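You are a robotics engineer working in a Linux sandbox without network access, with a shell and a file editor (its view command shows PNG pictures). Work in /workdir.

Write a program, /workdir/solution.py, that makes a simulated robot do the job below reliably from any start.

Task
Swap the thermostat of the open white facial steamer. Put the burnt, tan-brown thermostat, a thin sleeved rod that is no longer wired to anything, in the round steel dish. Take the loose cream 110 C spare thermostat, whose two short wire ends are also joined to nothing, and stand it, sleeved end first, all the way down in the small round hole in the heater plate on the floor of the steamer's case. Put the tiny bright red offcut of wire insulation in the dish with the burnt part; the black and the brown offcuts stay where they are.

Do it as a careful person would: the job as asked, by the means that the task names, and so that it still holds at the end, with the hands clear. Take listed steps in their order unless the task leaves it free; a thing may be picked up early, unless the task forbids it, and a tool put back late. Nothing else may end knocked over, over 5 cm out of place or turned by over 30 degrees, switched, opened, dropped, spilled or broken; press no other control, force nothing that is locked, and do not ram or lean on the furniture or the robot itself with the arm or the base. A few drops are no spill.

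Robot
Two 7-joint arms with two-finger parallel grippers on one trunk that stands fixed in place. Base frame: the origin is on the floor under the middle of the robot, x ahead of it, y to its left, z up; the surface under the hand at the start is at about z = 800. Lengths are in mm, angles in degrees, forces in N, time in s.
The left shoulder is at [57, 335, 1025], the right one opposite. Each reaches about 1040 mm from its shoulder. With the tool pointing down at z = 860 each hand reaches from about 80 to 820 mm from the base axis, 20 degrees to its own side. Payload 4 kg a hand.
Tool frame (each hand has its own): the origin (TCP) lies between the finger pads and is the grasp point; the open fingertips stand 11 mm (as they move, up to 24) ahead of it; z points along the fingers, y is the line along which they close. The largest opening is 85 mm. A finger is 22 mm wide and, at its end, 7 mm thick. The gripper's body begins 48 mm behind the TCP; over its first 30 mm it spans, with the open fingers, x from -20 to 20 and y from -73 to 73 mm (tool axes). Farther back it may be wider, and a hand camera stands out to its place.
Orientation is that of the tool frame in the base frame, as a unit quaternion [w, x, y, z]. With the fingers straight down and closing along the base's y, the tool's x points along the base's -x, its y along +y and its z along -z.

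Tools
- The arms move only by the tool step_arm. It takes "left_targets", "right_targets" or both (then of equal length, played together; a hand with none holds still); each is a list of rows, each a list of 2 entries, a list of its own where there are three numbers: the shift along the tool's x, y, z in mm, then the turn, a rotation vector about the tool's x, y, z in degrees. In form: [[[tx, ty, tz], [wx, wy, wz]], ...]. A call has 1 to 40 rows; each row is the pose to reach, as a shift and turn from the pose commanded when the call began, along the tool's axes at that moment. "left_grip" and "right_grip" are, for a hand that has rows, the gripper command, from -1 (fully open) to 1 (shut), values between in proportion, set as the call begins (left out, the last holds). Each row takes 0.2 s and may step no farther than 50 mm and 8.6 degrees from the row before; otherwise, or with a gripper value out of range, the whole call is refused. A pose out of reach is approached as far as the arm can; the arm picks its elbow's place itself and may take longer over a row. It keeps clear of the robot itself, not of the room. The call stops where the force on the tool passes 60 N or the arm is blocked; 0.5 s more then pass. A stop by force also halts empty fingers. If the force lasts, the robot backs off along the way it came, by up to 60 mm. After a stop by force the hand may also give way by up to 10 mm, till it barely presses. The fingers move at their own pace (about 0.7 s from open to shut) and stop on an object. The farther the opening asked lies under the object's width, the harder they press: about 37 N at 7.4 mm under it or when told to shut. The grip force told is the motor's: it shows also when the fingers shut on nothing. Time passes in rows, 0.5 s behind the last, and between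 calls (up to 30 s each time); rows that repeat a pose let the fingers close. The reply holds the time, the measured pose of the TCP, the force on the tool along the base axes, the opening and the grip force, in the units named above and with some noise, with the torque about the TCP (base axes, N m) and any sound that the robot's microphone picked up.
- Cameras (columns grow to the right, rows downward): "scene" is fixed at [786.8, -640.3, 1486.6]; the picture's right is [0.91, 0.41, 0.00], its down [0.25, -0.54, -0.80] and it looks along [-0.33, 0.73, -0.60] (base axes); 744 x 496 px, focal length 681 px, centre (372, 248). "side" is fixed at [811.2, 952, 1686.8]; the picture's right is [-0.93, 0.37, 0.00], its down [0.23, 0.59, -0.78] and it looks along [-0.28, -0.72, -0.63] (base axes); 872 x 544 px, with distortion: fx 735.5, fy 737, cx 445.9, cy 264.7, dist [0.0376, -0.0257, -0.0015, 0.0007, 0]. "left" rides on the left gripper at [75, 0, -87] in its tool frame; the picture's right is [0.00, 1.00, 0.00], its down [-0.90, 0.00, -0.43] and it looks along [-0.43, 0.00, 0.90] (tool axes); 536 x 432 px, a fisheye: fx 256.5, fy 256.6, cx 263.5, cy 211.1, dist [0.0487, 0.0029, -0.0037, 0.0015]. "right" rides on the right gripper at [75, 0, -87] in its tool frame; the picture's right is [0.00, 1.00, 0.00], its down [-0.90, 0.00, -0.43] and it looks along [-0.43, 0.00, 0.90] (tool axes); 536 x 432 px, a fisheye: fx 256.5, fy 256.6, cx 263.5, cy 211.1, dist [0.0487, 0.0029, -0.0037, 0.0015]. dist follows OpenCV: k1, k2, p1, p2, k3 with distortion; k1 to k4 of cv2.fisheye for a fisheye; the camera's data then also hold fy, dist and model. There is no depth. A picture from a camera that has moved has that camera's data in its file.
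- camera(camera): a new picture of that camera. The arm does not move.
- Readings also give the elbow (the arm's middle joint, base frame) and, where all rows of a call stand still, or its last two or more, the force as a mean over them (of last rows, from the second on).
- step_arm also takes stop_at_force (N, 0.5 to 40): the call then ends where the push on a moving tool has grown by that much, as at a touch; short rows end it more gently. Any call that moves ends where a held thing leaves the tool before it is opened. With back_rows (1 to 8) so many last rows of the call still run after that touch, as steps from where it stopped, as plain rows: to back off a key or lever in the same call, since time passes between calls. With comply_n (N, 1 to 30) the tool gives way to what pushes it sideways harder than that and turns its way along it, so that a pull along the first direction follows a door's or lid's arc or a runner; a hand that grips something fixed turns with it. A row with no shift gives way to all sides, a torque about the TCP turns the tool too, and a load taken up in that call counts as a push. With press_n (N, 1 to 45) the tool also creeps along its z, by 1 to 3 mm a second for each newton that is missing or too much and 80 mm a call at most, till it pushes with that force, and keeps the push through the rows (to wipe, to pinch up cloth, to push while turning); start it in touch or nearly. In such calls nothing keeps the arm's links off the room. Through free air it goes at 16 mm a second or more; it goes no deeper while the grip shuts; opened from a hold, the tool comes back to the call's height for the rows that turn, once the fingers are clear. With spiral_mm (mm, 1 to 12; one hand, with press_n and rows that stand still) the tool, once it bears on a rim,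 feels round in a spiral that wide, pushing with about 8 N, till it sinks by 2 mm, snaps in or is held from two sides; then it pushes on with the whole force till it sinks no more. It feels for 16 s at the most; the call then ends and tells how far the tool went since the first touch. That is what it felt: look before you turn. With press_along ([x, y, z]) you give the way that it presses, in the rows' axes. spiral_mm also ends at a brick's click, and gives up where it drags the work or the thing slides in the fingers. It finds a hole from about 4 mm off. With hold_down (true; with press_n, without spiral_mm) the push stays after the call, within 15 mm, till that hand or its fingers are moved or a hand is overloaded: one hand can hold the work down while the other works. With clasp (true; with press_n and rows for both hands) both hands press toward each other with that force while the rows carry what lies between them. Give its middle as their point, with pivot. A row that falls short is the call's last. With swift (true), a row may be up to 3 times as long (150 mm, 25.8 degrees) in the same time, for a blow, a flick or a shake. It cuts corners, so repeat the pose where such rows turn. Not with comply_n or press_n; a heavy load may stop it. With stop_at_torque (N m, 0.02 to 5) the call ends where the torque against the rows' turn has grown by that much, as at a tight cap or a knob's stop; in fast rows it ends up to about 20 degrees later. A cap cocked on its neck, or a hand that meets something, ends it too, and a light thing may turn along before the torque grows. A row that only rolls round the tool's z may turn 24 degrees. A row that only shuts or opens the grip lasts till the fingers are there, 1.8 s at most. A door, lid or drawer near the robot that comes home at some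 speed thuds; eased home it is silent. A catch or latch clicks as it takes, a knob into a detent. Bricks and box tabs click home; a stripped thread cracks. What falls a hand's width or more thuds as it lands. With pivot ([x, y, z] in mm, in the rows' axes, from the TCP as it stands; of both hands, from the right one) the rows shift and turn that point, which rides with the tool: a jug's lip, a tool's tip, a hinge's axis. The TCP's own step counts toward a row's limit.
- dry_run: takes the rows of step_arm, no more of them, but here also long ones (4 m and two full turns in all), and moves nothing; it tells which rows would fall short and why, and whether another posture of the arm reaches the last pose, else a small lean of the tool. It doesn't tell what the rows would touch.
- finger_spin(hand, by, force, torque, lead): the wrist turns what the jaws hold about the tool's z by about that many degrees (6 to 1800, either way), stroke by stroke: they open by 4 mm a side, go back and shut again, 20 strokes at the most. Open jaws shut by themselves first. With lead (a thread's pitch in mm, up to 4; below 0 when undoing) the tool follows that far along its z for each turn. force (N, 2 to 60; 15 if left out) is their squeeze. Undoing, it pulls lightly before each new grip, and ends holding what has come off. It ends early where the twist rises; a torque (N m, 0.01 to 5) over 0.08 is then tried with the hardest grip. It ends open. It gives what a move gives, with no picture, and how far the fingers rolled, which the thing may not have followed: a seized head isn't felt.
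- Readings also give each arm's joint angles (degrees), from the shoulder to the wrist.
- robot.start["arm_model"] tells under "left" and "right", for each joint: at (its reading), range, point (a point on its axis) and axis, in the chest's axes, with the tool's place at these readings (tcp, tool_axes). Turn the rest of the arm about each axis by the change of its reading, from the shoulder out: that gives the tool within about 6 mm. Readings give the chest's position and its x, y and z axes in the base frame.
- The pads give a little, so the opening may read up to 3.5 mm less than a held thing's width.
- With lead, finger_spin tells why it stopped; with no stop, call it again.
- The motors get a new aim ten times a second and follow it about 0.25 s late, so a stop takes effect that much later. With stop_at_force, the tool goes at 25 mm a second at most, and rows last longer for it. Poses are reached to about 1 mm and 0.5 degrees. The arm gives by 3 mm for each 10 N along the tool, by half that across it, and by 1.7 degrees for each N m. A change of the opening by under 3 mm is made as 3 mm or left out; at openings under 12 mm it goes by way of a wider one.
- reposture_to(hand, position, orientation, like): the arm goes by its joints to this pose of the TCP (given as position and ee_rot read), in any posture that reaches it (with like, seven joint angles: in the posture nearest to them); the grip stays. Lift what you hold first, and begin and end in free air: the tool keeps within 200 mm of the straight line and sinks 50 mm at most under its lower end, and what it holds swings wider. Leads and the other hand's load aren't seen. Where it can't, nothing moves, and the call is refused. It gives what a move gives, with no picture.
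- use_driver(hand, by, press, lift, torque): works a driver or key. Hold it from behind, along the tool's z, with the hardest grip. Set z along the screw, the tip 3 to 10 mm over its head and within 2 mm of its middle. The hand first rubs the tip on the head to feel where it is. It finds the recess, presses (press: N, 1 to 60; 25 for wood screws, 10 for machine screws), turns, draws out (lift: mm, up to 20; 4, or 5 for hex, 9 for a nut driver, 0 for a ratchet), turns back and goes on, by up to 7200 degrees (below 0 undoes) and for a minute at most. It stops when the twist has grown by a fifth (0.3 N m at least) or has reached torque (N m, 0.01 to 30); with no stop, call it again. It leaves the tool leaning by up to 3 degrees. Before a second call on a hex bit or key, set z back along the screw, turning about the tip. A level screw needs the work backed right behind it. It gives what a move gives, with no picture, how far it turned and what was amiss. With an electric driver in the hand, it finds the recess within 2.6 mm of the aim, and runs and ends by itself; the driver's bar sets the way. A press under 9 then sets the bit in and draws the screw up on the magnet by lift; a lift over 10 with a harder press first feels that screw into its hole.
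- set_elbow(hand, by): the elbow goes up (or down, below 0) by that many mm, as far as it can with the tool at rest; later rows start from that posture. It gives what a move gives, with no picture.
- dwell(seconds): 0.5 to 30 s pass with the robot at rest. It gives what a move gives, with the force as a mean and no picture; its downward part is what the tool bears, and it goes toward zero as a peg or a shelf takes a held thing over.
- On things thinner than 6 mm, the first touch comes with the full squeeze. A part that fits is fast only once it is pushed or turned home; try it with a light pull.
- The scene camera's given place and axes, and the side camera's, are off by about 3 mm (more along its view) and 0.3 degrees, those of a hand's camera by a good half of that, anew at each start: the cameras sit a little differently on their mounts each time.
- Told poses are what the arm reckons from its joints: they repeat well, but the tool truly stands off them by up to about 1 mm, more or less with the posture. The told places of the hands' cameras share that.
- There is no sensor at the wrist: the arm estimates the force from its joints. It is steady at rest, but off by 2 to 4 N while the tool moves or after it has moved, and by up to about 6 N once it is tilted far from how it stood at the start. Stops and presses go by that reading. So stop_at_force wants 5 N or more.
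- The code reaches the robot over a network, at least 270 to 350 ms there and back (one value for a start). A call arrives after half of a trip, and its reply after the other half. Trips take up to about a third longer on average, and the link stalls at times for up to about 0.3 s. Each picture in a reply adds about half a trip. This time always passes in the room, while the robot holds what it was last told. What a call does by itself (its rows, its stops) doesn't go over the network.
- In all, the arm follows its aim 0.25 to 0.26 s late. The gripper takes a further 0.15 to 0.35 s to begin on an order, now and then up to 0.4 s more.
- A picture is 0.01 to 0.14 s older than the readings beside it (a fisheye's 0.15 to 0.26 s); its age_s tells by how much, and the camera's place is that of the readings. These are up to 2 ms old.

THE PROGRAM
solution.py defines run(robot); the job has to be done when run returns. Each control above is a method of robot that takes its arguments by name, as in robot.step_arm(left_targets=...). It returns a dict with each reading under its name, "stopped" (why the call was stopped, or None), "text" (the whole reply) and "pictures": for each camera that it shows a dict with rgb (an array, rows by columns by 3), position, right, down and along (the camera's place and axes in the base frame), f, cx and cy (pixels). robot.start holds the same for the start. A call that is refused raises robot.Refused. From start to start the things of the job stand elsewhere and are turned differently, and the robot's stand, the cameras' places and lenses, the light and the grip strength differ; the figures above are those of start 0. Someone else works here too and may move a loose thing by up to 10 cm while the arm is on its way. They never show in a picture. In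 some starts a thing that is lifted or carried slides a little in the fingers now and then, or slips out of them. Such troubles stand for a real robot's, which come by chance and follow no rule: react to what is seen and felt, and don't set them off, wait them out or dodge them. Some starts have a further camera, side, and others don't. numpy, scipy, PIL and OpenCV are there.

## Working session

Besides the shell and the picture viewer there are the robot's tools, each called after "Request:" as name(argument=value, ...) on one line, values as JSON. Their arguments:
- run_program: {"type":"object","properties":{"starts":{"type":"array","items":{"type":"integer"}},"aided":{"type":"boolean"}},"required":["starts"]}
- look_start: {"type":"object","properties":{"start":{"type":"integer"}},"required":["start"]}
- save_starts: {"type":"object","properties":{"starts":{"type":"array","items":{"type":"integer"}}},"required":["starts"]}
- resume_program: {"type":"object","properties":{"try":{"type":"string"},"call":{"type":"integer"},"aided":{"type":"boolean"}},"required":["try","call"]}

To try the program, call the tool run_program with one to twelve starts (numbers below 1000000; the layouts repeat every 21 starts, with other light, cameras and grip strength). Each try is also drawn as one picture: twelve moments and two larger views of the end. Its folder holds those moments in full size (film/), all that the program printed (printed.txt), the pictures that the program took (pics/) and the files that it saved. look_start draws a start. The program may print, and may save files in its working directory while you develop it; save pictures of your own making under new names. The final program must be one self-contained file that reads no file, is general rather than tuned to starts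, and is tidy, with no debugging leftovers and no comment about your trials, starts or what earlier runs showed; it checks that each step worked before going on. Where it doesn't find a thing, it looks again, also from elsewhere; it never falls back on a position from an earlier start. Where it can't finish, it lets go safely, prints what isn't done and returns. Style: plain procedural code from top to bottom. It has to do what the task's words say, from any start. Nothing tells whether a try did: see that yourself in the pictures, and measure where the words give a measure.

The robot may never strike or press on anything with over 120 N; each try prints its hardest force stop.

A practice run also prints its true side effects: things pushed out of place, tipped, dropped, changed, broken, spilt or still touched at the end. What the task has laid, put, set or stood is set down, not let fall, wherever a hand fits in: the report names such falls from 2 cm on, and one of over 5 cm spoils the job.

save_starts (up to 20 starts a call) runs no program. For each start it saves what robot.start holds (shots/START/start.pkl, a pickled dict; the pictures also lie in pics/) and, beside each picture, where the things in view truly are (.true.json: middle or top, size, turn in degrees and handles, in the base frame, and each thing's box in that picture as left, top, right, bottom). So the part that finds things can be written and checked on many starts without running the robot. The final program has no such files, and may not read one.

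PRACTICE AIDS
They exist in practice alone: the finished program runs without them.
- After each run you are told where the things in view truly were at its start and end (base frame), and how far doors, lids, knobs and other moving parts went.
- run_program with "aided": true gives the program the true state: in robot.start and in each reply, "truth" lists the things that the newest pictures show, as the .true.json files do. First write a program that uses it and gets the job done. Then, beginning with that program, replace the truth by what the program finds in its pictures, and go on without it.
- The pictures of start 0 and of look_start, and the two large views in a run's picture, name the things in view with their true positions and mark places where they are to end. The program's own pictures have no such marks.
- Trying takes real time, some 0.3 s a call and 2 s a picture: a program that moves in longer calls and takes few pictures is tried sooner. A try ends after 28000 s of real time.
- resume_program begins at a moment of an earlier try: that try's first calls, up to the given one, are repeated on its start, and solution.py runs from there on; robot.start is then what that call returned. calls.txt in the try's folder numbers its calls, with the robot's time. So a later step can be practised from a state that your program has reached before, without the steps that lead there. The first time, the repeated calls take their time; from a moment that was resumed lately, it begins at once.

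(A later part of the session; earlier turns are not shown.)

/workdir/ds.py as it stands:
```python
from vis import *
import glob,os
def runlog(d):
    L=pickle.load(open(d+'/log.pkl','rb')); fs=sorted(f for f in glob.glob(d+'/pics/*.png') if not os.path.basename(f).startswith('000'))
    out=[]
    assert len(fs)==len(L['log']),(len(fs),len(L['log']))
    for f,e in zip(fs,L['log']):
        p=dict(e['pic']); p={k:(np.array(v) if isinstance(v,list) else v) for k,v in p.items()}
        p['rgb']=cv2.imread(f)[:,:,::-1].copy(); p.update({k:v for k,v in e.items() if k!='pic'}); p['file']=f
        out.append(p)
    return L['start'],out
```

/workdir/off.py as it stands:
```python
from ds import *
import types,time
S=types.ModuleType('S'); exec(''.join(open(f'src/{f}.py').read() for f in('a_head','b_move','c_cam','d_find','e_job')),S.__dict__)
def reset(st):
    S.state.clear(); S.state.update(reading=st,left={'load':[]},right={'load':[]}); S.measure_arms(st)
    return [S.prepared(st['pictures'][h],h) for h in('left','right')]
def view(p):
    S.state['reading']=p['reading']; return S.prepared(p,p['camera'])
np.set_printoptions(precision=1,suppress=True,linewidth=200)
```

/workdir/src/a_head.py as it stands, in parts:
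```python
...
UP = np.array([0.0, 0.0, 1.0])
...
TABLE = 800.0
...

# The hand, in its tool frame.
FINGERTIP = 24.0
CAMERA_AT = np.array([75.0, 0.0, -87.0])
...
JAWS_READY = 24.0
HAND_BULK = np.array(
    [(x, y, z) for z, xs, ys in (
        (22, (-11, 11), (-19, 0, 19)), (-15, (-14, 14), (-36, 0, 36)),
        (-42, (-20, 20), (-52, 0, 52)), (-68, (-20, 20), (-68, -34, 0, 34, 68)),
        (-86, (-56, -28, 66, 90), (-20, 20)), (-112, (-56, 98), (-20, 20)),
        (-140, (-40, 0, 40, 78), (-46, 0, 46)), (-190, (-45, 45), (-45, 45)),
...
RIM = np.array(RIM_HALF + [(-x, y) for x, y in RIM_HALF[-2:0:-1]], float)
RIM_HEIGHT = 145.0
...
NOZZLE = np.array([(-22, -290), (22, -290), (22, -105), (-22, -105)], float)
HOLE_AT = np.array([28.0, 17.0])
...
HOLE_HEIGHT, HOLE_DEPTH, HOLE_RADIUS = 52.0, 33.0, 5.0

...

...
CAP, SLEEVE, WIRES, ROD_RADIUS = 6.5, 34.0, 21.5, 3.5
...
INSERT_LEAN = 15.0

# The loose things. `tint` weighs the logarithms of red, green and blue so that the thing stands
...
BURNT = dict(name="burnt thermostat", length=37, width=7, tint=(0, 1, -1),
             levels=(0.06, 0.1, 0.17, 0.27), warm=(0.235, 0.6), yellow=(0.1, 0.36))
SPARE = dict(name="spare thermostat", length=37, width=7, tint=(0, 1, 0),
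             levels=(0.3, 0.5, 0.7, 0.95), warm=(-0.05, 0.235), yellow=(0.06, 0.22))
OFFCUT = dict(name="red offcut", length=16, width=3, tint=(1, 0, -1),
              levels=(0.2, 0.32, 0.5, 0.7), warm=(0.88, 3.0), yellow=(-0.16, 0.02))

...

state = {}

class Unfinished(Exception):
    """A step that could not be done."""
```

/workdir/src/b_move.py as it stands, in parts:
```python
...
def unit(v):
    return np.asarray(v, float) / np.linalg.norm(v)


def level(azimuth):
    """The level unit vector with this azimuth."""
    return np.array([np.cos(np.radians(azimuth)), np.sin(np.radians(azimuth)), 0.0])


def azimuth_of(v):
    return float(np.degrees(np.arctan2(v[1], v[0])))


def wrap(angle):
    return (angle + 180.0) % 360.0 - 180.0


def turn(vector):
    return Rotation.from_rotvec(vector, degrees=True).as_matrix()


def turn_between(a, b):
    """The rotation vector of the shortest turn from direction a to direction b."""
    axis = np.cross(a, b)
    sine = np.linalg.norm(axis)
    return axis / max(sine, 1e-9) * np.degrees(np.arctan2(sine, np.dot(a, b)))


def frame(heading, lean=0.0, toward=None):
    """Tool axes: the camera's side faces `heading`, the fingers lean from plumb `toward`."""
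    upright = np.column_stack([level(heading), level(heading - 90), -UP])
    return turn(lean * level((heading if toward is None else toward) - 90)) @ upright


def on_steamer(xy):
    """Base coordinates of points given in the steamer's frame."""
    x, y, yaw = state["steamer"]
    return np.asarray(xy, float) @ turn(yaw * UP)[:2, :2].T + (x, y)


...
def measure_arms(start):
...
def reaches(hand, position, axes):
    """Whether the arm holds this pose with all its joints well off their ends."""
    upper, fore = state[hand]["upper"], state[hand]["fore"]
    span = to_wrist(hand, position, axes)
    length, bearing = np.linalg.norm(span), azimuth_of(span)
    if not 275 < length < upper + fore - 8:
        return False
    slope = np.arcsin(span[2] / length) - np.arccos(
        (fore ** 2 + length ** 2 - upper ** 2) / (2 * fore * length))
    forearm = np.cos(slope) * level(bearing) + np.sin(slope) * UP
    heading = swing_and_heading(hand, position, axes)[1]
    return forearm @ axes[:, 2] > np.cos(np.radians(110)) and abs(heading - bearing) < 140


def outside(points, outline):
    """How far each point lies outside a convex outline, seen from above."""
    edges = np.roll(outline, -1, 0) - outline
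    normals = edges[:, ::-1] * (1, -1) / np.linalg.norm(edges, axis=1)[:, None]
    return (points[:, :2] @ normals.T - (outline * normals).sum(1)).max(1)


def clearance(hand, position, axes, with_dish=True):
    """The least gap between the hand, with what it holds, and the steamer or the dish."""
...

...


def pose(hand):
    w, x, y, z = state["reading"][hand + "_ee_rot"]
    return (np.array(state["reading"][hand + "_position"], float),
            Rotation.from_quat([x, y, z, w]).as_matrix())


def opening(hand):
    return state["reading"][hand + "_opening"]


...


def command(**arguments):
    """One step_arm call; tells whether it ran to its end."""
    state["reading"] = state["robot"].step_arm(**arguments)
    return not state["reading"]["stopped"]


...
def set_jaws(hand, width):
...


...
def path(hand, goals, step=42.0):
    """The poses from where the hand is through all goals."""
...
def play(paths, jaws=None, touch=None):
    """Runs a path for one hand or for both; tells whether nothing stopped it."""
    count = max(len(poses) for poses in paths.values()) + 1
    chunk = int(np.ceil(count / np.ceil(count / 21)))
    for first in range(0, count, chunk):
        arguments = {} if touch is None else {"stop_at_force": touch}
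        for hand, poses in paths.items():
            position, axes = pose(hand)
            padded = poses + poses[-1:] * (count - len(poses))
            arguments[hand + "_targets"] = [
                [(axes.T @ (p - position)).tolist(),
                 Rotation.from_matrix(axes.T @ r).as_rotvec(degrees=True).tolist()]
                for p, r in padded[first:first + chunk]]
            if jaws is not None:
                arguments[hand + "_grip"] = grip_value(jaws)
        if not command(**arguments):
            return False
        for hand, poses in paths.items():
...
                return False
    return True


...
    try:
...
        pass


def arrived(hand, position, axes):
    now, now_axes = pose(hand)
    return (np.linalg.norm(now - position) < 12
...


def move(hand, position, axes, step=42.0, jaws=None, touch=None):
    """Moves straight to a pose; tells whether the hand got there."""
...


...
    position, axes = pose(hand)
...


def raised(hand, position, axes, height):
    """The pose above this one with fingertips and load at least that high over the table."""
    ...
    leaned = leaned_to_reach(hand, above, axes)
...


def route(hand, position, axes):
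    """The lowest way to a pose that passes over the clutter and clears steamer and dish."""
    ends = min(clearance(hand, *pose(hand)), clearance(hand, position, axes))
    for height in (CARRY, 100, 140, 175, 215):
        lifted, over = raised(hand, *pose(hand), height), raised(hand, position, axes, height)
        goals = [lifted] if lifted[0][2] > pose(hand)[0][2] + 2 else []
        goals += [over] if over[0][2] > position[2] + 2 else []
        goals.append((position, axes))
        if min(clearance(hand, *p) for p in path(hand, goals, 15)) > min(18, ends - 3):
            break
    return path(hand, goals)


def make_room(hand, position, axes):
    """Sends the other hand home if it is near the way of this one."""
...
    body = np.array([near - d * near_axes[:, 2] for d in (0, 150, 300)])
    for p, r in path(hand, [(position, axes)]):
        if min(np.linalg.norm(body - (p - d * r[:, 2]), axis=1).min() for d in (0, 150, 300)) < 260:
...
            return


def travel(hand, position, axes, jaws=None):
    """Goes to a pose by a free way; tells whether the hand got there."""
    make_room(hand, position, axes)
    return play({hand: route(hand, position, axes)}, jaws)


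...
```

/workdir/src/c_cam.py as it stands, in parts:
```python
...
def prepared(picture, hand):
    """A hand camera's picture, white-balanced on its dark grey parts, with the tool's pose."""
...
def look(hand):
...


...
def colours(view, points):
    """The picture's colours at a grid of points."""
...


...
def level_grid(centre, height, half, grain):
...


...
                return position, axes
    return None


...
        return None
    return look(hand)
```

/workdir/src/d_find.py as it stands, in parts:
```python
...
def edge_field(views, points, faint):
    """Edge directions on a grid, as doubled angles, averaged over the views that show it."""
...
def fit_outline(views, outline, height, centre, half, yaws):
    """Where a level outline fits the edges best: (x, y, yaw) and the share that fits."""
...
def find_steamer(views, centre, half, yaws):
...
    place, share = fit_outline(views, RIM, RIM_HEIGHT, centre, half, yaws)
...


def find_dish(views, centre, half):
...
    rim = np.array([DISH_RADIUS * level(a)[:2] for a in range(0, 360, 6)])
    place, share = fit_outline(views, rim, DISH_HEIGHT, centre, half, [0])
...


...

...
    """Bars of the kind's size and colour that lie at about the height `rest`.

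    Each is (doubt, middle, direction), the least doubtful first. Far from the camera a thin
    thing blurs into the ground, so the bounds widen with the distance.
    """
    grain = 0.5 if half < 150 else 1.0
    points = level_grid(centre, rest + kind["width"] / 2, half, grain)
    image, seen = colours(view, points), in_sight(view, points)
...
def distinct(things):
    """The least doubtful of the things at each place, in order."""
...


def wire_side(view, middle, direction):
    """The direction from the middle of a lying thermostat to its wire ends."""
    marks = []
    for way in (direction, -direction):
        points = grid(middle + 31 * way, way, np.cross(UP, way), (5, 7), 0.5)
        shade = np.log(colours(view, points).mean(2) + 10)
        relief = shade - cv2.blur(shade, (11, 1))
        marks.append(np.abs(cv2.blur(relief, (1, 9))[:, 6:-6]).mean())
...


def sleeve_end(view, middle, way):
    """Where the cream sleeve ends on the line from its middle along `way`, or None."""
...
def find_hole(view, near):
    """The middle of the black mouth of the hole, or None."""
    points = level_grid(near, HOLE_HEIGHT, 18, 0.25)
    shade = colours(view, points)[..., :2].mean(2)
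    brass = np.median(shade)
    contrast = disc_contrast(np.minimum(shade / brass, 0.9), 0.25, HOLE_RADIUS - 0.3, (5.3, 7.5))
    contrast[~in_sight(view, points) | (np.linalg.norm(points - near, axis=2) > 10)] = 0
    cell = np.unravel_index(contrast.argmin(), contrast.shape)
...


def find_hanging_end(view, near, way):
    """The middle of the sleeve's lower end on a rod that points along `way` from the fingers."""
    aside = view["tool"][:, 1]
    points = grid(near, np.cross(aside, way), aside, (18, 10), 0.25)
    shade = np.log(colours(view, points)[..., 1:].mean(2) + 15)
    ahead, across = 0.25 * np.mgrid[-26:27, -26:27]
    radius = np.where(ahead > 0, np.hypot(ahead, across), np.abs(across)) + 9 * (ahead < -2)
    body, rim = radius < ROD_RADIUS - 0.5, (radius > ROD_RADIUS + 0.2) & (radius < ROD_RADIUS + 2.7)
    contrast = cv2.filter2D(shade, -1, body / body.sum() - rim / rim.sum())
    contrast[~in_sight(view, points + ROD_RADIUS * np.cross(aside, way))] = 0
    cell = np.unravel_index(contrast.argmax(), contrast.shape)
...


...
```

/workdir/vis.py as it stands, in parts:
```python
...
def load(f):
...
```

```bash
cd /workdir && python3 - <<'EOF'
s=open('src/d_find.py').read()
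s=s.replace('''    place, share = fit_outline(views, RIM, RIM_HEIGHT, centre, half, yaws)
    return place, share
''','''    """Notes the steamer's place and turn; tells whether its rim was seen."""
    place, share = fit_outline(views, RIM, RIM_HEIGHT, centre, half, yaws)
    if share > 0.55:
        state["steamer"] = place
    return share > 0.55
''').replace('''def find_dish(views, centre, half):
''','''def find_dish(views, centre, half):
    """Notes the dish's place; tells whether its rim was seen."""
''').replace('''    return place[:2], share
''','''    if share > 0.5:
        state["dish"] = place[:2]
    return share > 0.5
''')
s=s.replace(",length,thickness,warm,yellow,threshold,weights.max()))","))")
s=s.replace("return (direction if marks[0] > marks[1] else -direction), marks","return direction if marks[0] > marks[1] else -direction")
s=s.replace("return points[cell], contrast[cell], contrast, points","return points[cell] if contrast[cell] > 0.45 else None")
s=s.replace("    return points[cell], contrast[cell]\n","    return points[cell] if contrast[cell] < -0.38 else None\n")
s=s.replace("def find_things(view, kind, centre, half, rest=0.0):","def find_things(view, kind, centre, half, rest=GROUND):")
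s+='''

def hole_filled(view, hole):
    """Whether the light end of a sleeve stands where the black hole was."""
    points = level_grid(hole, HOLE_HEIGHT - HOLE_DEPTH + CAP + SLEEVE, 18, 0.25)
    shade = colours(view, points)[..., 1:].mean(2)
    over_hole = np.linalg.norm(points[..., :2] - hole[:2], axis=2) < 3
    return np.quantile(shade[over_hole], 0.4) > 0.7 * np.median(shade)
'''
open('src/d_find.py','w').write(s)

h=open('src/a_head.py').read()
h=h.replace('TABLE = 800.0\n','TABLE = 800.0\nGROUND = 2.0  # over the table: things lie on the bare bench or on a thin mat\nCARRY = 62.0  # over the table: clear of the small clutter and of the dish\n')
h=h.replace('DISH_RADIUS, DISH_HEIGHT = 74.0, 42.0','DISH_RADIUS, DISH_HEIGHT, DISH_FLOOR = 74.0, 42.0, 14.5')
h=h.replace('INSERT_LEAN = 15.0\n','PROTRUSION = 50.0  # of a thermostat that is held by its wire ends, past the fingertips\nINSERT_LEAN = 15.0\n')
h=h.replace('HOLE_AT = np.array([28.0, 17.0])\n','HOLE_AT = np.array([28.0, 17.0])\nPAST_SPLICE = np.array([9.0, 5.0])  # from the hole, away from the wire splice that hangs over it\n')
open('src/a_head.py','w').write(h)

b=open('src/b_move.py').read()
b=b.replace('''        if not command(**arguments):
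            return False
    return True
''','''        if not command(**arguments):
            return False
        for hand, poses in paths.items():
            if not arrived(hand, *poses[min(first + chunk, len(poses)) - 1]):
                settle(hand)
                return False
    return True


def settle(hand):
    """Makes the pose that the hand has reached the commanded one again."""
    reading = state["reading"]
    try:
        state["reading"] = state["robot"].reposture_to(
            hand=hand, position=reading[hand + "_position"], orientation=reading[hand + "_ee_rot"],
            like=reading[hand + "_joint angles"])
    except state["robot"].Refused:
        pass
''')
b=b.replace('''< 4
            and Rotation.from_matrix(now_axes.T @ axes).magnitude() < np.radians(3))''','''< 12
            and Rotation.from_matrix(now_axes.T @ axes).magnitude() < np.radians(5))''')
b=b.replace('''    done = play({hand: path(hand, [(position, axes)], step)}, jaws, touch)
    return done and arrived(hand, position, axes)
''','''    return play({hand: path(hand, [(position, axes)], step)}, jaws, touch)


def shift(hand, by, step=42.0, touch=None):
    position, axes = pose(hand)
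    return move(hand, position + by, axes, step, touch=touch)
''')
b=b.replace("for height in (62, 100","for height in (CARRY, 100")
b=b.replace("    return play({hand: route(hand, position, axes)}, jaws) and arrived(hand, position, axes)","    return play({hand: route(hand, position, axes)}, jaws)")
b=b.replace('''    other = "left" if hand == "right" else "right"
    near, near_axes = pose(other)
''','''    near, near_axes = pose(other(hand))
''').replace("play({other: route(other, *home(other))})","go_home(other(hand))")
b=b.replace('''def home(hand):
    side = np.sign(state[hand]["shoulder"][1])
    return np.array([470.0, 500.0 * side, TABLE + 260]), frame(0)
''','''def go_home(hand):
    play({hand: route(hand, np.array([470.0, 500.0 * SIDE[hand], TABLE + 260]), frame(0))})
''')
b=b.replace('''def pose(hand):''','''def other(hand):
    return "left" if hand == "right" else "right"


def pose(hand):''')
b=b.replace('''def command(**arguments):''','''def holding(hand):
    """Whether jaws that were told to shut have something between them."""
    return 0.6 < opening(hand) < 10


def command(**arguments):''')
open('src/b_move.py','w').write(b)
h=open('src/a_head.py').read()
h=h.replace('TABLE = 800.0\n','SIDE = {"left": 1.0, "right": -1.0}\nTABLE = 800.0\n')
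open('src/a_head.py','w').write(h)
c=open('src/c_cam.py').read()
c=c[:c.index('def view_pose')]+'''def view_pose(hand, target, swing=0.0):
    """A pose in reach from which the hand's camera has the target well ahead of the fingers."""
    heading = azimuth_of(target - state[hand]["shoulder"]) + swing
    for distance in (290, 330, 380, 440):
        for lean in (20, 10, 30, 0, 40, -10, -20):
            axes = frame(heading, lean)
            position = target - distance * frame(heading, lean - 6)[:, 2] - axes @ CAMERA_AT
            if (position[2] > TABLE + 140 and reaches(hand, position, axes)
                    and clearance(hand, position, axes) > 20):
                return position, axes
    return None


def look_at(hand, target, swing=0.0):
    """Goes to see a place from above; None where the hand cannot."""
    goal = view_pose(hand, np.array([*target[:2], TABLE]), swing)
    if goal is None or not travel(hand, *goal, jaws=None if holding(hand) else JAWS_READY):
        return None
    return look(hand)

'''
open('src/c_cam.py','w').write(c)
EOF
cat > src/e_job.py <<'EOF'

# ---------------------------------------------------------------- searching

def survey(index):
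    """Pictures of the bench from both hands, from one of several pairs of high poses."""
    x, y, z, lean = SURVEY[index % len(SURVEY)]
    play({hand: route(hand, np.array([x, y * side, TABLE + z]), frame(0, lean))
          for hand, side in SIDE.items()}, jaws=85)
    return [look(hand) for hand in SIDE]


def find_fixtures():
    """Looks over the bench till the steamer and the dish have been seen."""
    views = [prepared(picture, hand) for hand, picture in state["reading"]["pictures"].items()
             if hand in SIDE]
    for index in range(len(SURVEY)):
        views += survey(index)
        if ("steamer" in state or find_steamer(views[-2:], (600, 0), 450, range(0, 360, 4))) \
                and (find_dish(views, (550, 0), 560) or find_dish(views[-2:], (550, 0), 560)):
            state["views"] = views
            return
    raise Unfinished("the steamer or the dish is not to be seen")


def in_dish(point):
    return np.linalg.norm(point[:2] - state["dish"]) < DISH_RADIUS - 6


def rest_at(point):
    return DISH_FLOOR if in_dish(point) else GROUND


def spot(view, kind, near, half):
    """The thing's middle and direction in a close picture, or None; a spare's is to its wires."""
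    things = find_things(view, kind, near, half, rest_at(near))
    if not things or things[0][0] > 0.25:
        return None
    _, middle, direction = things[0]
    state[kind["name"]] = middle
    return middle, wire_side(view, middle, direction) if kind is SPARE else direction


def inspect(kind, place, swing=0.0):
    """Looks closely round a place with a free hand; the thing if it is there."""
    for hand in sorted(SIDE, key=lambda h: np.linalg.norm(place - state[h]["shoulder"])
                       + 0.6 * np.linalg.norm(place - pose(h)[0])):
        view = look_at(hand, place, swing)
        if view is not None:
            find_dish([view], state["dish"], 120)
            return spot(view, kind, place, 145)
    return None


def find(kind):
    """Where a thing lies now: first where it was last known, then all over the bench."""
    tried = []
    for index in range(len(SURVEY) + 1):
        if kind["name"] in state and index < 2:
            thing = inspect(kind, state[kind["name"]], 70.0 * index)
            if thing:
                return thing
        views = survey(index - 1) if index else state["views"]
        likely = distinct([thing for view in views
                           for thing in find_things(view, kind, view["position"], 450)])
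        for doubt, place, _ in likely[:2]:
            if doubt < 0.2 * index + 0.1 and all(np.linalg.norm(place - p) > 30 for p in tried):
                tried.append(place)
                thing = inspect(kind, place)
                if thing:
                    return thing
    raise Unfinished(f"the {kind['name']} is not to be seen")


# ---------------------------------------------------------------- picking up and setting down

def standing(point, axes):
    """The TCP that stands the fingertips on a point."""
    return point - (FINGERTIP - 3) * axes[:, 2] + (3 + 11 * abs(axes[2, 0])) * UP


def reach_down(hand, point, headings, leans=(0, 4, 8, 12, 16, 20, 25, 30)):
    """The most upright axes, with one of the headings, in which the fingertips reach a point."""
    bearing = azimuth_of(point - state[hand]["shoulder"])
    for lean in leans:
        for heading in sorted(headings, key=lambda h: abs(wrap(h - bearing))):
            for axes in (frame(heading, lean), frame(heading, -lean)):
                position = standing(point, axes)
                if (reaches(hand, position - 8 * UP, axes) and reaches(hand, position + 25 * UP, axes)
                        and clearance(hand, position, axes, not in_dish(point)) > 4):
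                    return axes
    return None


def lower(hand, point, axes):
    """Feels down till the fingertips touch; tells whether that was at the point's height."""
    position = standing(point, axes)
    if move(hand, position + 12 * UP, axes, step=5, touch=8):
        if not move(hand, position - 9 * UP, axes, step=2, touch=6):
            return abs(pose(hand)[0][2] - position[2]) < 7
    return False


def lift(hand):
    return move(hand, *raised(hand, *pose(hand), CARRY))


def pinch(hand, kind, point, axes):
    """Closes the fingers on a thing that lies at the point and lifts it; tells whether it came."""
    if lower(hand, point, axes):
        if kind is OFFCUT:
            still = {hand + "_targets": [[[0, 0, 0], [0, 0, 0]]] * 3, "press_n": 8}
            command(**still)
            command(**still, **{hand + "_grip": 1.0})
        else:
            set_jaws(hand, 0)
        if not holding(hand):
            set_jaws(hand, JAWS_READY)
    lift(hand)
    return holding(hand)


def grip_point(kind, middle, direction):
    """Where the fingertips stand: a spare is held near its cap, which leaves the wire ends free."""
    point = np.array([*middle[:2], TABLE + rest_at(middle)])
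    return point - 9 * direction if kind is SPARE else point


def choose_grasp(kind, middle, direction, hands):
    """A hand, its axes and whether that grip serves the next step; None if no hand reaches."""
    point, heading = grip_point(kind, middle, direction), azimuth_of(direction)
    if kind is SPARE:
        useful = [(hand, [heading]) for hand in hands if hand != state["fitter"]]
    else:
        useful = [(hand, [heading, heading + 180]) for hand in hands if dish_pose(hand, None, 1)]
    for serves, options in ((True, useful), (False, [(h, [heading, heading + 180]) for h in hands])):
        grasps = [(hand, reach_down(hand, point, headings)) for hand, headings in options]
        grasps = [(hand, axes, serves) for hand, axes in grasps if axes is not None]
        if grasps:
            return min(grasps, key=lambda grasp: 3000 * grasp[1][2, 2]
                       + np.linalg.norm(point - state[grasp[0]]["shoulder"]))
    return None


def take(kind):
    """Picks a thing up and tells with which hand; None if it belongs in the dish and lies there."""
    for _ in range(8):
        thing = find(kind)
        if kind is not SPARE and in_dish(thing[0]):
            return None
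        grasp = choose_grasp(kind, *thing, SIDE)
        if grasp is None:
            raise Unfinished(f"the {kind['name']} lies out of reach")
        hand, axes, _ = grasp
        over = standing(grip_point(kind, *thing) - 8 * level(azimuth_of(axes[:, 0])), axes)
        if not travel(hand, *raised(hand, over, axes, CARRY), jaws=JAWS_READY):
            continue
        again = spot(look(hand), kind, thing[0], 60)
        grasp = again and choose_grasp(kind, *again, [hand])
        if (not grasp or np.linalg.norm(again[0] - thing[0]) > 20
                or grasp[1][:, 0] @ axes[:, 0] < 0.9):
            continue
        _, axes, serves = grasp
        if pinch(hand, kind, grip_point(kind, *again), axes):
            state[hand].update(grasp=axes, along=axes.T @ again[1])
            if serves:
                return hand
            lay_down(hand, kind)
    raise Unfinished(f"the {kind['name']} could not be picked up")


def held_lean(hand):
    """The lean in which the thing in the hand lies level."""
    return float(np.degrees(np.arcsin(state[hand]["grasp"][2, 0])))


def set_down(hand, kind, point, axes):
    """Lowers the held thing onto the point and lets go; tells whether it rests there."""
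    rests = lower(hand, point, axes) and holding(hand)
    if rests:
        set_jaws(hand, JAWS_READY)
    state[kind["name"]] = point
    lift(hand)
    return rests


def free_spots():
    """Bare places on the bench between the arms, the barest first."""
    points = level_grid((470, 0), 0, 260, 4.0)
    clutter = cv2.blur(np.abs(edge_field(state["views"], points, 0.1)), (25, 25))
    spots = [(clutter[i, j] + np.linalg.norm(points[i, j, :2] - (450, 0)) / 4000, points[i, j])
             for i in range(35, 100, 5) for j in range(15, 120, 5)
             if np.linalg.norm(points[i, j, :2] - state["dish"]) > DISH_RADIUS + 70]
    return [point + GROUND * UP for _, point in sorted(spots, key=lambda item: item[0])]


def lay_down(hand, kind):
    """Lays the held thing on a bare place, turned so that either hand can take it again."""
    heading = 0 if state[hand]["along"][0] > 0 else 180
    heading -= 90 * SIDE[other(state["fitter"])] * (1 if heading == 0 else 0.45)
    axes = frame(heading, held_lean(hand))
    for point in [p for p in free_spots() if reaches(hand, standing(p, axes), axes)
                  and clearance(hand, standing(p, axes), axes) > 30][:3]:
        travel(hand, *raised(hand, standing(point, axes), axes, CARRY))
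        state[kind["name"]] = np.array([*pose(hand)[0][:2], TABLE])
        if not holding(hand) or set_down(hand, kind, point, axes):
            return
    raise Unfinished(f"there is no place to lay the {kind['name']} down")


# ---------------------------------------------------------------- the dish

def dish_pose(hand, lean, side):
    """A point on the dish's floor, to one side of its middle, and axes that reach it."""
    middle = np.array([*state["dish"], TABLE + DISH_FLOOR])
    for heading in (0, 30, -30, 60, -60, 90, -90):
        point = middle + 20 * side * level(heading + 90)
        axes = frame(heading, lean or 0.0)
        if all(reaches(hand, standing(point, axes) + rise * UP, axes) for rise in (-8, 55)):
            return point, axes
    return None


def carry_to_dish(hand, kind, side):
    """Sets the held thing down in the dish; tells whether it is then seen there."""
    for attempt in range(5):
        goal = dish_pose(hand, held_lean(hand), side)
        if goal is None:
            break
        point, axes = goal
        travel(hand, standing(point, axes) + 52 * UP - 15 * level(azimuth_of(axes[:, 0])), axes)
        state[kind["name"]] = np.array([*pose(hand)[0][:2], TABLE])
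        if not holding(hand):
            return False
        expected = state["dish"]
        if not find_dish([look(hand)], expected, 110):
            view = look_at(hand, expected, 60.0 * (attempt % 3 - 1))
            if view is not None:
                find_dish([view], expected, 200)
        elif np.linalg.norm(state["dish"] - expected) < 8:
            if set_down(hand, kind, point + (*(state["dish"] - expected), 0), axes):
                thing = spot(look(hand), kind, point, 70)
                return thing is not None and in_dish(thing[0])
    if holding(hand):
        lay_down(hand, kind)
    return False


def put_in_dish(kind, side):
    for _ in range(5):
        hand = take(kind)
        if hand is None or carry_to_dish(hand, kind, side):
            return
    raise Unfinished(f"the {kind['name']} did not get into the dish")


# ---------------------------------------------------------------- the spare

def hole_place():
    return np.array([*on_steamer(HOLE_AT), TABLE + HOLE_HEIGHT])


def choose_fitter():
    """Notes the hand and the heading with which the fingers get down to the hole."""
    yaw = state["steamer"][2]
    for turned in sorted(range(-170, 181, 15), key=lambda angle: abs(angle - 10)):
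        axes = frame(yaw + turned, INSERT_LEAN)
        deepest = hole_place() + (PROTRUSION - HOLE_DEPTH) * UP - FINGERTIP * axes[:, 2]
        bulk = deepest + HAND_BULK @ axes.T
        room = np.maximum(-outside(bulk, on_steamer(RIM)), bulk[:, 2] - TABLE - RIM_HEIGHT).min()
        for hand in sorted(SIDE, key=lambda h: np.linalg.norm(deepest - state[h]["shoulder"])):
            if room > 8 and all(reaches(hand, deepest + rise * UP, axes) for rise in (0, 85)):
                state.update(fitter=hand, fit_heading=yaw + turned)
                return
    raise Unfinished("no hand reaches the hole")


def meeting_poses(giver):
    """Poses of both hands, in a V over the bench, for passing the spare by its wire ends."""
    side, along = SIDE[giver], state[giver]["along"]
    down, fingers = unit([0, side, -1]), unit([0, -side, -1])
    give_axes = (np.column_stack([-down, np.cross(down, fingers), fingers])
                 @ turn(turn_between(along, [1, 0, 0])))
    take_axes = turn(turn_between(-UP, down)) @ frame(0, INSERT_LEAN)
    places = [np.array([x, y * side, TABLE + z]) for z in (100, 150, 220)
              for x in (440, 400, 480, 360) for y in (-60, 0, -120, 60)]
    for tip in places:
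        give = tip - 13 * down - (FINGERTIP - ROD_RADIUS) * fingers
        take_at = tip - PROTRUSION * down - FINGERTIP * take_axes[:, 2]
        if all(reaches(hand, *goal) and clearance(hand, *goal) > 30 for hand, goal in (
                (giver, (give, give_axes)), (giver, (give - 130 * fingers, give_axes)),
                (other(giver), (take_at, take_axes)),
                (other(giver), (take_at - 120 * down, take_axes)))):
            return (give, give_axes), (take_at, take_axes), down
    raise Unfinished("there is no room to pass the spare from hand to hand")


def pass_spare(giver):
    """Gives the spare to the fitting hand; tells whether that holds it by the wire ends."""
    taker = other(giver)
    give, (take_at, take_axes), down = meeting_poses(giver)
    if travel(giver, *give):
        play({taker: route(taker, take_at - 120 * down, take_axes)}, jaws=JAWS_READY)
        move(taker, take_at - 40 * down, take_axes)
    state[SPARE["name"]] = np.array([*pose(giver)[0][:2], TABLE])
    if holding(giver) and arrived(taker, take_at - 40 * down, take_axes):
        view = look(giver)
        way = view["tool"] @ state[giver]["along"]
        gripped = view["tcp"] + (FINGERTIP - ROD_RADIUS) * view["tool"][:, 2]
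        end = sleeve_end(view, gripped + 10 * way, way)
        if end is not None:
            fingertips = end + (PROTRUSION - CAP - SLEEVE) * way
            if move(taker, fingertips - FINGERTIP * take_axes[:, 2], take_axes, step=5, touch=8):
                set_jaws(taker, 0)
    if holding(taker):
        set_jaws(giver, JAWS_READY)
        shift(giver, 15 * down - 30 * give[1][:, 2])
        shift(giver, 25 * down - 100 * give[1][:, 2])
        go_home(giver)
        return holding(taker)
    set_jaws(taker, JAWS_READY)
    move(taker, *raised(taker, pose(taker)[0] - 90 * down, pose(taker)[1], CARRY))
    go_home(taker)
    if holding(giver):
        lay_down(giver, SPARE)
    return False


def over_case(hand, tip):
    """The pose that holds the tip, given in the tool's frame, over the hole and above the rim."""
    for lean in np.arange(INSERT_LEAN, 50, 3):
        axes = frame(state["fit_heading"], lean)
        position = hole_place() + (RIM_HEIGHT + 22 - HOLE_HEIGHT) * UP - axes @ tip
        if reaches(hand, position, axes):
            return position, axes
    raise Unfinished("no hand reaches over the steamer")


def measure_tip(view, tip, way):
    """The tip in the tool's frame as this picture shows it, or None."""
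    tool = view["tool"]
    end = find_hanging_end(view, view["tcp"] + tool @ (tip - CAP * way), tool @ way)
    return None if end is None else tool.T @ (end - view["tcp"]) + CAP * way


def insert_spare(hand):
    """Stands the spare in the hole; tells whether it is then seen there."""
    axes = frame(state["fit_heading"], INSERT_LEAN)
    way = axes.T @ -UP
    tip = FINGERTIP * UP + PROTRUSION * way
    state[hand]["load"] = [tip]
    travel(hand, *over_case(hand, tip))
    state[hand]["load"] = []
    state[SPARE["name"]] = np.array([*pose(hand)[0][:2], TABLE])
    if not holding(hand):
        return False
    measured = measure_tip(look(hand), tip, way)
    if measured is None:
        raise Unfinished("the spare is askew in the fingers")
    tip, hole = measured, hole_place()
    aside = np.array([*(on_steamer(PAST_SPLICE) - on_steamer((0, 0))), 0])
    for nudge in [np.zeros(3)] * 2 + [1.8 * level(a) for a in range(0, 360, 72)]:
        aim = hole + 48 * UP - 2 * level(state["fit_heading"]) - axes @ tip
        move(hand, aim, axes, step=10, touch=10)
        view = look(hand)
        seen, measured = find_hole(view, hole), measure_tip(view, tip, way)
        if seen is None or measured is None:
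            continue
        hole, tip = seen, measured
        mouth = hole + nudge - axes @ tip
        beside = [(mouth + aside + 42 * UP, axes), (mouth + aside + 12 * UP, axes)]
        if play({hand: path(hand, beside + [(mouth + 6 * UP, axes)], 5)}, touch=8):
            move(hand, mouth + 5 * UP, axes)
            move(hand, mouth - (HOLE_DEPTH + 4) * UP, axes, step=1.5, touch=6)
        depth = mouth[2] - pose(hand)[0][2]
        print('depth', depth)
        if depth > HOLE_DEPTH - 8:
            set_jaws(hand, 12)
            move(hand, mouth + 30 * UP, axes, step=8)
            move(hand, aim, axes)
            filled = hole_filled(look(hand), hole)
            move(hand, *over_case(hand, tip))
            return filled
        move(hand, np.array([*pose(hand)[0][:2], aim[2]]), axes, step=10)
    move(hand, *over_case(hand, tip))
    raise Unfinished("the spare does not go into the hole")


def fit_spare():
    for _ in range(4):
        if pass_spare(take(SPARE)) and insert_spare(state["fitter"]):
            return
    raise Unfinished("the spare did not get into the hole")


# ---------------------------------------------------------------- the job

def run(robot):
    state.clear()
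    state.update(robot=robot, reading=robot.start, left={"load": []}, right={"load": []})
    measure_arms(robot.start)
    to_do = ["put the burnt thermostat in the dish", "stand the spare in the hole",
             "put the red offcut in the dish"]
    try:
        find_fixtures()
        choose_fitter()
        put_in_dish(BURNT, 1)
        to_do.pop(0)
        fit_spare()
        to_do.pop(0)
        put_in_dish(OFFCUT, -1)
        to_do.pop(0)
    except Unfinished as trouble:
        print(f"Stopped, because {trouble}. Not done: {'; '.join(to_do)}.")
    else:
        print("The burnt thermostat and the red offcut lie in the dish; the spare stands in the hole.")
    for hand in SIDE:
        go_home(hand)
EOF
python3 - <<'EOF'
h=open('/workdir/src/a_head.py').read()
h=h.replace('state = {}','''# Pairs of poses for looking over the bench: x, y to each side, height over the table, lean.
SURVEY = ((580, 220, 290, 25), (400, 230, 300, 0), (590, 400, 260, 25), (470, 150, 240, 15),
          (400, 450, 260, 0))

state = {}''')
open('/workdir/src/a_head.py','w').write(h)
EOF
cat > src/dev.py <<'EOF'


# ================= development wrapper =================
import pickle as _pk, traceback as _tb, builtins as _bi
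_run=run
TRUTH={}
LOG=[]
_F=open('trace.txt','w')
def _t(*a): _bi.print(*a,file=_F,flush=True)
def _r(x,n=1):
    if isinstance(x,dict): return x.get('name','{}')
    if isinstance(x,(tuple,list)): return '('+','.join(_r(y,n) for y in x)+')'
    if isinstance(x,np.ndarray): return str(np.round(x,n).tolist()) if x.size<5 else '[..]'
    if isinstance(x,(float,np.floating)): return str(round(float(x),2))
    return str(x)
def _trace(name):
    f=globals()[name]
    def g(*a,**k):
        r=f(*a,**k); _t('    >',name,*[_r(x) for x in a if isinstance(x,str) or (isinstance(x,dict) and 'tint' in x)],'=',_r(r)); return r
    globals()[name]=g
for _n in ('fit_outline','spot','sleeve_end','find_hole','measure_tip','hole_filled','pinch','lower','carry_to_dish','pass_spare','insert_spare','lay_down','take_back','measure_held'):
    if _n in globals(): _trace(_n)
class _Proxy:
    def __init__(s,r): s.r=r; s.start=r.start; s.Refused=r.Refused; s.n=0; s.note(r.start)
    def note(s,r):
        for t in r.get('truth') or []:
            if t['name']=='insulation offcut' and t['name'] in TRUTH and t['centre'][1]<-380: continue
            o=TRUTH.get(t['name']); TRUTH[t['name']]=t
            if o and t['name'] in('steel parts dish','facial steamer','red wire splice') and np.linalg.norm(np.subtract(o['centre'],t['centre']))>2: _t('    TRUTH moved',t['name'],o['centre'],t['centre'])
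    def __getattr__(s,k):
        f=getattr(s.r,k)
        def g(**a):
            who='<'.join([x.name for x in _tb.extract_stack()[-2::-1] if x.name not in('command','play','g','run','_run','<module>','_run_code','_run_module_as_main','<listcomp>')][:3])
            r=f(**a); s.n+=1; s.note(r)
            if k=='camera':
                c=a['camera']; d=dict(r['pictures'][c]); rgb=d.pop('rgb')
                LOG.append(dict(n=s.n,camera=c,pic=d,who=who,truth=r.get('truth'),known=dict(TRUTH),reading={x:y for x,y in state['reading'].items() if x not in('pictures','truth','arm_model')},tag=who))
                _t(f'[{s.n}] cam#{len(LOG)-1} {c} {who}')
                for t in r.get('truth') or []:
                    if t['name'] in('spare thermostat','burnt thermostat','insulation offcut'):
                        for h in SIDE:
                            p,R=pose(h); q=R.T@(np.array(t['centre'])-p)
                            if holding(h) and np.linalg.norm(q)<70: _t('    TRUTH in',h,t['name'],_r(q),t['yaw'],t['tilt'])
            else:
                hs=[h for h in('left','right') if h+'_targets' in a] or [a.get('hand','right')]
                ex=[l[:90] for l in r['text'].split('\n') if not any(l.startswith(x) for x in('time','left_','right_','chest','left joints allow','right joints allow'))]
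                ex=['TOUCH' if 'changed by as much' in l or 'changed by as m' in l else l for l in ex]
                _t(f"[{s.n}] t={r.get('time')} {who}",*[f"{h[0].upper()}{r.get(h+'_position')} o={r.get(h+'_opening')} Fz={r.get(h+'_ft_force')[2]}" for h in hs],ex or '')
            return r
        return g
def run(robot):
    try: _run(_Proxy(robot))
    finally:
        _pk.dump(dict(log=LOG,start={k:v for k,v in robot.start.items()}),open('log.pkl','wb'))
EOF
cat > build.sh <<'EOF'
#!/bin/sh
# ./build.sh dev  -> with trace wrapper ; ./build.sh -> final
cd /workdir; cat src/a_head.py src/b_move.py src/c_cam.py src/d_find.py src/e_job.py > solution.py
[ "$1" = dev ] && cat src/dev.py >> solution.py
python3 -m pyflakes solution.py 2>/dev/null; python3 -c "import ast;ast.parse(open('solution.py').read())"; wc -l solution.py
EOF
chmod +x build.sh; ./build.sh dev
sed -i "s/'c_cam','d_find')/'c_cam','d_find','e_job')/" off.py
python3 -c "
from off import *
for s in range(21):
  st=load(f'shots/{s}/start.pkl'); V0=reset(st); T={t['name']:t for f in glob.glob(f'shots/{s}/pics/*.true.json') for t in (lambda j:j if isinstance(j,list) else j.get('things',j))(json.load(open(f)))}
  k=T['facial steamer']['centre']; S.state['steamer']=np.array([k[0],k[1],0.]); o=np.array([k[0]-695,k[1]+57,0])
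  pl,sh=S.fit_outline(V0,np.array([74*S.level(a)[:2] for a in range(0,360,6)]),42,(550,0),560,[0]); S.state['dish']=np.array(T['steel parts dish']['centre'][:2])
  S.choose_fitter(); S.state['left']['along']=np.array([1.,0,0]); m=S.meeting_poses('left'); S.state['views']=V0
  print(s,o[:2],S.state['dish'],pl[:2]-S.state['dish'],round(sh,2),S.state['fitter'],S.state['fit_heading'],m[0][0],S.over_case('right',np.array([-13,0,72.]))[0],[(lambda g:g and (g[0],round(np.degrees(np.arcsin(g[1][2,0]))),round(S.azimuth_of(g[1][:,0])),g[2]))(S.choose_grasp(kd,o+P,np.array(d,float),S.SIDE)) for kd,P,d in((S.BURNT,(773,220,805),(1,0,0)),(S.SPARE,(480,-174,805),(0,-1,0)),(S.OFFCUT,(500,-50,805),(1,0,0)))],S.free_spots()[0][:2])
"
```

```text
1075 solution.py
0 [0. 0.] [405. 110.] [ 0.4 -2.2] 0.82 right 10.0 [440.  -54.7 923.7] [ 717.   -41.1 1039.9] [('left', 4, 0, True), ('left', 0, -90, True), ('right', 8, 0, True)] [390. -60.]Traceback (most recent call last):
  File "<string>", line 5, in <module>
    k=T['facial steamer']['centre']; S.state['steamer']=np.array([k[0],k[1],0.]); o=np.array([k[0]-695,k[1]+57,0])
      ~^^^^^^^^^^^^^^^^^^
KeyError: 'facial steamer'
```

```bash
cd /workdir && sed -i 's/abs(heading - bearing) < 140/abs(heading - bearing) < 155/' src/b_move.py && sed -i 's/key=lambda grasp: 3000 \* grasp\[1\]\[2, 2\]/key=lambda grasp: 5000 * abs(grasp[1][2, 0])/' src/e_job.py && python3 -c "
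from off import *
for s in range(21):
  st=load(f'shots/{s}/start.pkl'); V0=reset(st); T={t['name']:t for f in glob.glob(f'shots/{s}/pics/*.true.json') for t in (lambda j:j if isinstance(j,list) else j.get('things',j))(json.load(open(f)))}
  k=T['heat knob']['centre']; k=[k[0]+100,k[1]+17]; S.state['steamer']=np.array([k[0],k[1],0.]); o=np.array([k[0]-695,k[1]+57,0])
  pl,sh=S.fit_outline(V0,np.array([74*S.level(a)[:2] for a in range(0,360,6)]),42,(550,0),560,[0]); S.state['dish']=np.array(T['steel parts dish']['centre'][:2])
  S.choose_fitter(); S.state['left']['along']=np.array([1.,0,0]); m=S.meeting_poses('left'); S.state['views']=V0
  print(s,o[:2],S.state['dish'],pl[:2]-S.state['dish'],round(sh,2),S.state['fitter'][0],S.state['fit_heading'],m[0][0][:2],*[(lambda g:g and (g[0][0],round(np.degrees(np.arcsin(g[1][2,0]))),round(S.azimuth_of(g[1][:,0])),int(g[2])))(S.choose_grasp(kd,o+P,np.array(d,float),S.SIDE)) for kd,P,d in((S.BURNT,(773,220,805),(1,0,0)),(S.SPARE,(480,-174,805),(0,-1,0)),(S.OFFCUT,(500,-50,805),(1,0,0)))],S.free_spots()[0][:2])
"; ./build.sh dev
```

```text
0 [0. 0.] [405. 110.] [ 0.4 -2.2] 0.82 r 10.0 [440.  -54.7] ('l', 4, 0, 1) ('l', 0, -90, 1) ('r', 0, 180, 1) [390. -60.]
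1 [0. 0.] [356.  29.] [ 2.3 -1.6] 0.9 r 10.0 [440.  -54.7] ('l', 4, 0, 1) ('l', 0, -90, 1) ('r', 0, 180, 1) [510.  20.]
2 [0. 0.] [408. 319.] [-2.   0.3] 0.73 r 10.0 [440.  -54.7] ('l', 4, 0, 1) ('l', 0, -90, 1) ('l', 0, 180, 1) [450.   0.]
3 [  0. -50.] [361. 373.] [1.2 0.7] 0.75 r 10.0 [440.  -54.7] ('l', 4, 0, 1) ('l', 0, -90, 1) ('l', 0, 180, 1) [450.   0.]
4 [0. 0.] [330. 393.] [-0.8 -3.5] 0.82 r 10.0 [440.  -54.7] ('l', 4, 0, 1) ('l', 0, -90, 1) ('l', 0, 180, 1) [450.   0.]
5 [0. 0.] [354. 267.] [-2.8 -1.7] 0.76 r 10.0 [440.  -54.7] ('l', 4, 0, 1) ('l', 0, -90, 1) ('r', 0, 180, 1) [450.   0.]
6 [0. 0.] [386. 271.] [1.7 3.1] 0.76 r 10.0 [440.  -54.7] ('l', 4, 0, 1) ('l', 0, -90, 1) ('r', 0, 180, 1) [450.   0.]
7 [0. 0.] [418.  92.] [ 2.4 -0. ] 0.75 r 10.0 [440.  -54.7] ('l', 4, 0, 1) ('l', 0, -90, 1) ('r', 0, 180, 1) [590. 120.]
8 [-50. -50.] [334. 136.] [0.5 0.7] 0.87 r 10.0 [440.  -54.7] ('l', 0, 0, 1) ('l', 0, -90, 1) ('r', 0, 180, 1) [450.   0.]
9 [0. 0.] [335. 412.] [1. 2.] 0.73 r 10.0 [440.  -54.7] ('l', 4, 0, 1) ('l', 0, -90, 1) ('l', 0, 180, 1) [450.   0.]
10 [0. 0.] [370. 320.] [-0.7 -1.8] 0.83 r 10.0 [440.  -54.7] ('l', 4, 0, 1) ('l', 0, -90, 1) ('l', 0, 180, 1) [450.   0.]
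11 [  0. -50.] [365. 365.] [-2.2  2.8] 0.73 r 10.0 [440.  -54.7] ('l', 4, 0, 1) ('l', 0, -90, 1) ('l', 0, 180, 1) [450.   0.]
12 [0. 0.] [328.  12.] [ 1.1 -2.1] 0.8 r 10.0 [440.  -54.7] ('l', 4, 0, 1) ('l', 0, -90, 1) ('r', 0, 180, 1) [490.  20.]
13 [0. 0.] [398. 156.] [1.1 1.4] 0.73 r 10.0 [440.  -54.7] ('l', 4, 0, 1) ('l', 0, -90, 1) ('r', 0, 180, 1) [450.   0.]
14 [0. 0.] [357. 208.] [-1.7 -2.6] 0.76 r 10.0 [440.  -54.7] ('l', 4, 0, 1) ('l', 0, -90, 1) ('r', 0, 180, 1) [450.   0.]
15 [  0. -50.] [354. 301.] [-2.1 -0.6] 0.73 r 10.0 [440.  -54.7] ('l', 4, 0, 1) ('l', 0, -90, 1) ('r', 0, 180, 1) [450.   0.]
16 [-50.   0.] [332. 370.] [ 1.  -1.5] 0.8 r 10.0 [440.  -54.7] ('l', 0, 0, 1) ('l', 0, -90, 1) ('l', 0, 180, 1) [590.  40.]
17 [0. 0.] [353. 261.] [-2. -0.] 0.8 r 10.0 [440.  -54.7] ('l', 4, 0, 1) ('l', 0, -90, 1) ('r', 0, 180, 1) [450.   0.]
18 [-50.   0.] [323. -39.] [0.7 1.9] 0.85 r 10.0 [440.  -54.7] ('l', 0, 0, 1) ('l', 0, -90, 1) ('r', 0, 180, 1) [450.  40.]
19 [  0. -50.] [360. 138.] [-1.4  1.4] 0.81 r 10.0 [440.  -54.7] ('l', 4, 0, 1) ('l', 0, -90, 1) ('r', 0, 180, 1) [470. -20.]
20 [0. 0.] [322. 322.] [ 3.6 -5.2] 0.81 r 10.0 [440.  -54.7] ('l', 4, 0, 1) ('l', 0, -90, 1) ('r', 0, 180, 1) [450.   0.]
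1075 solution.py
```

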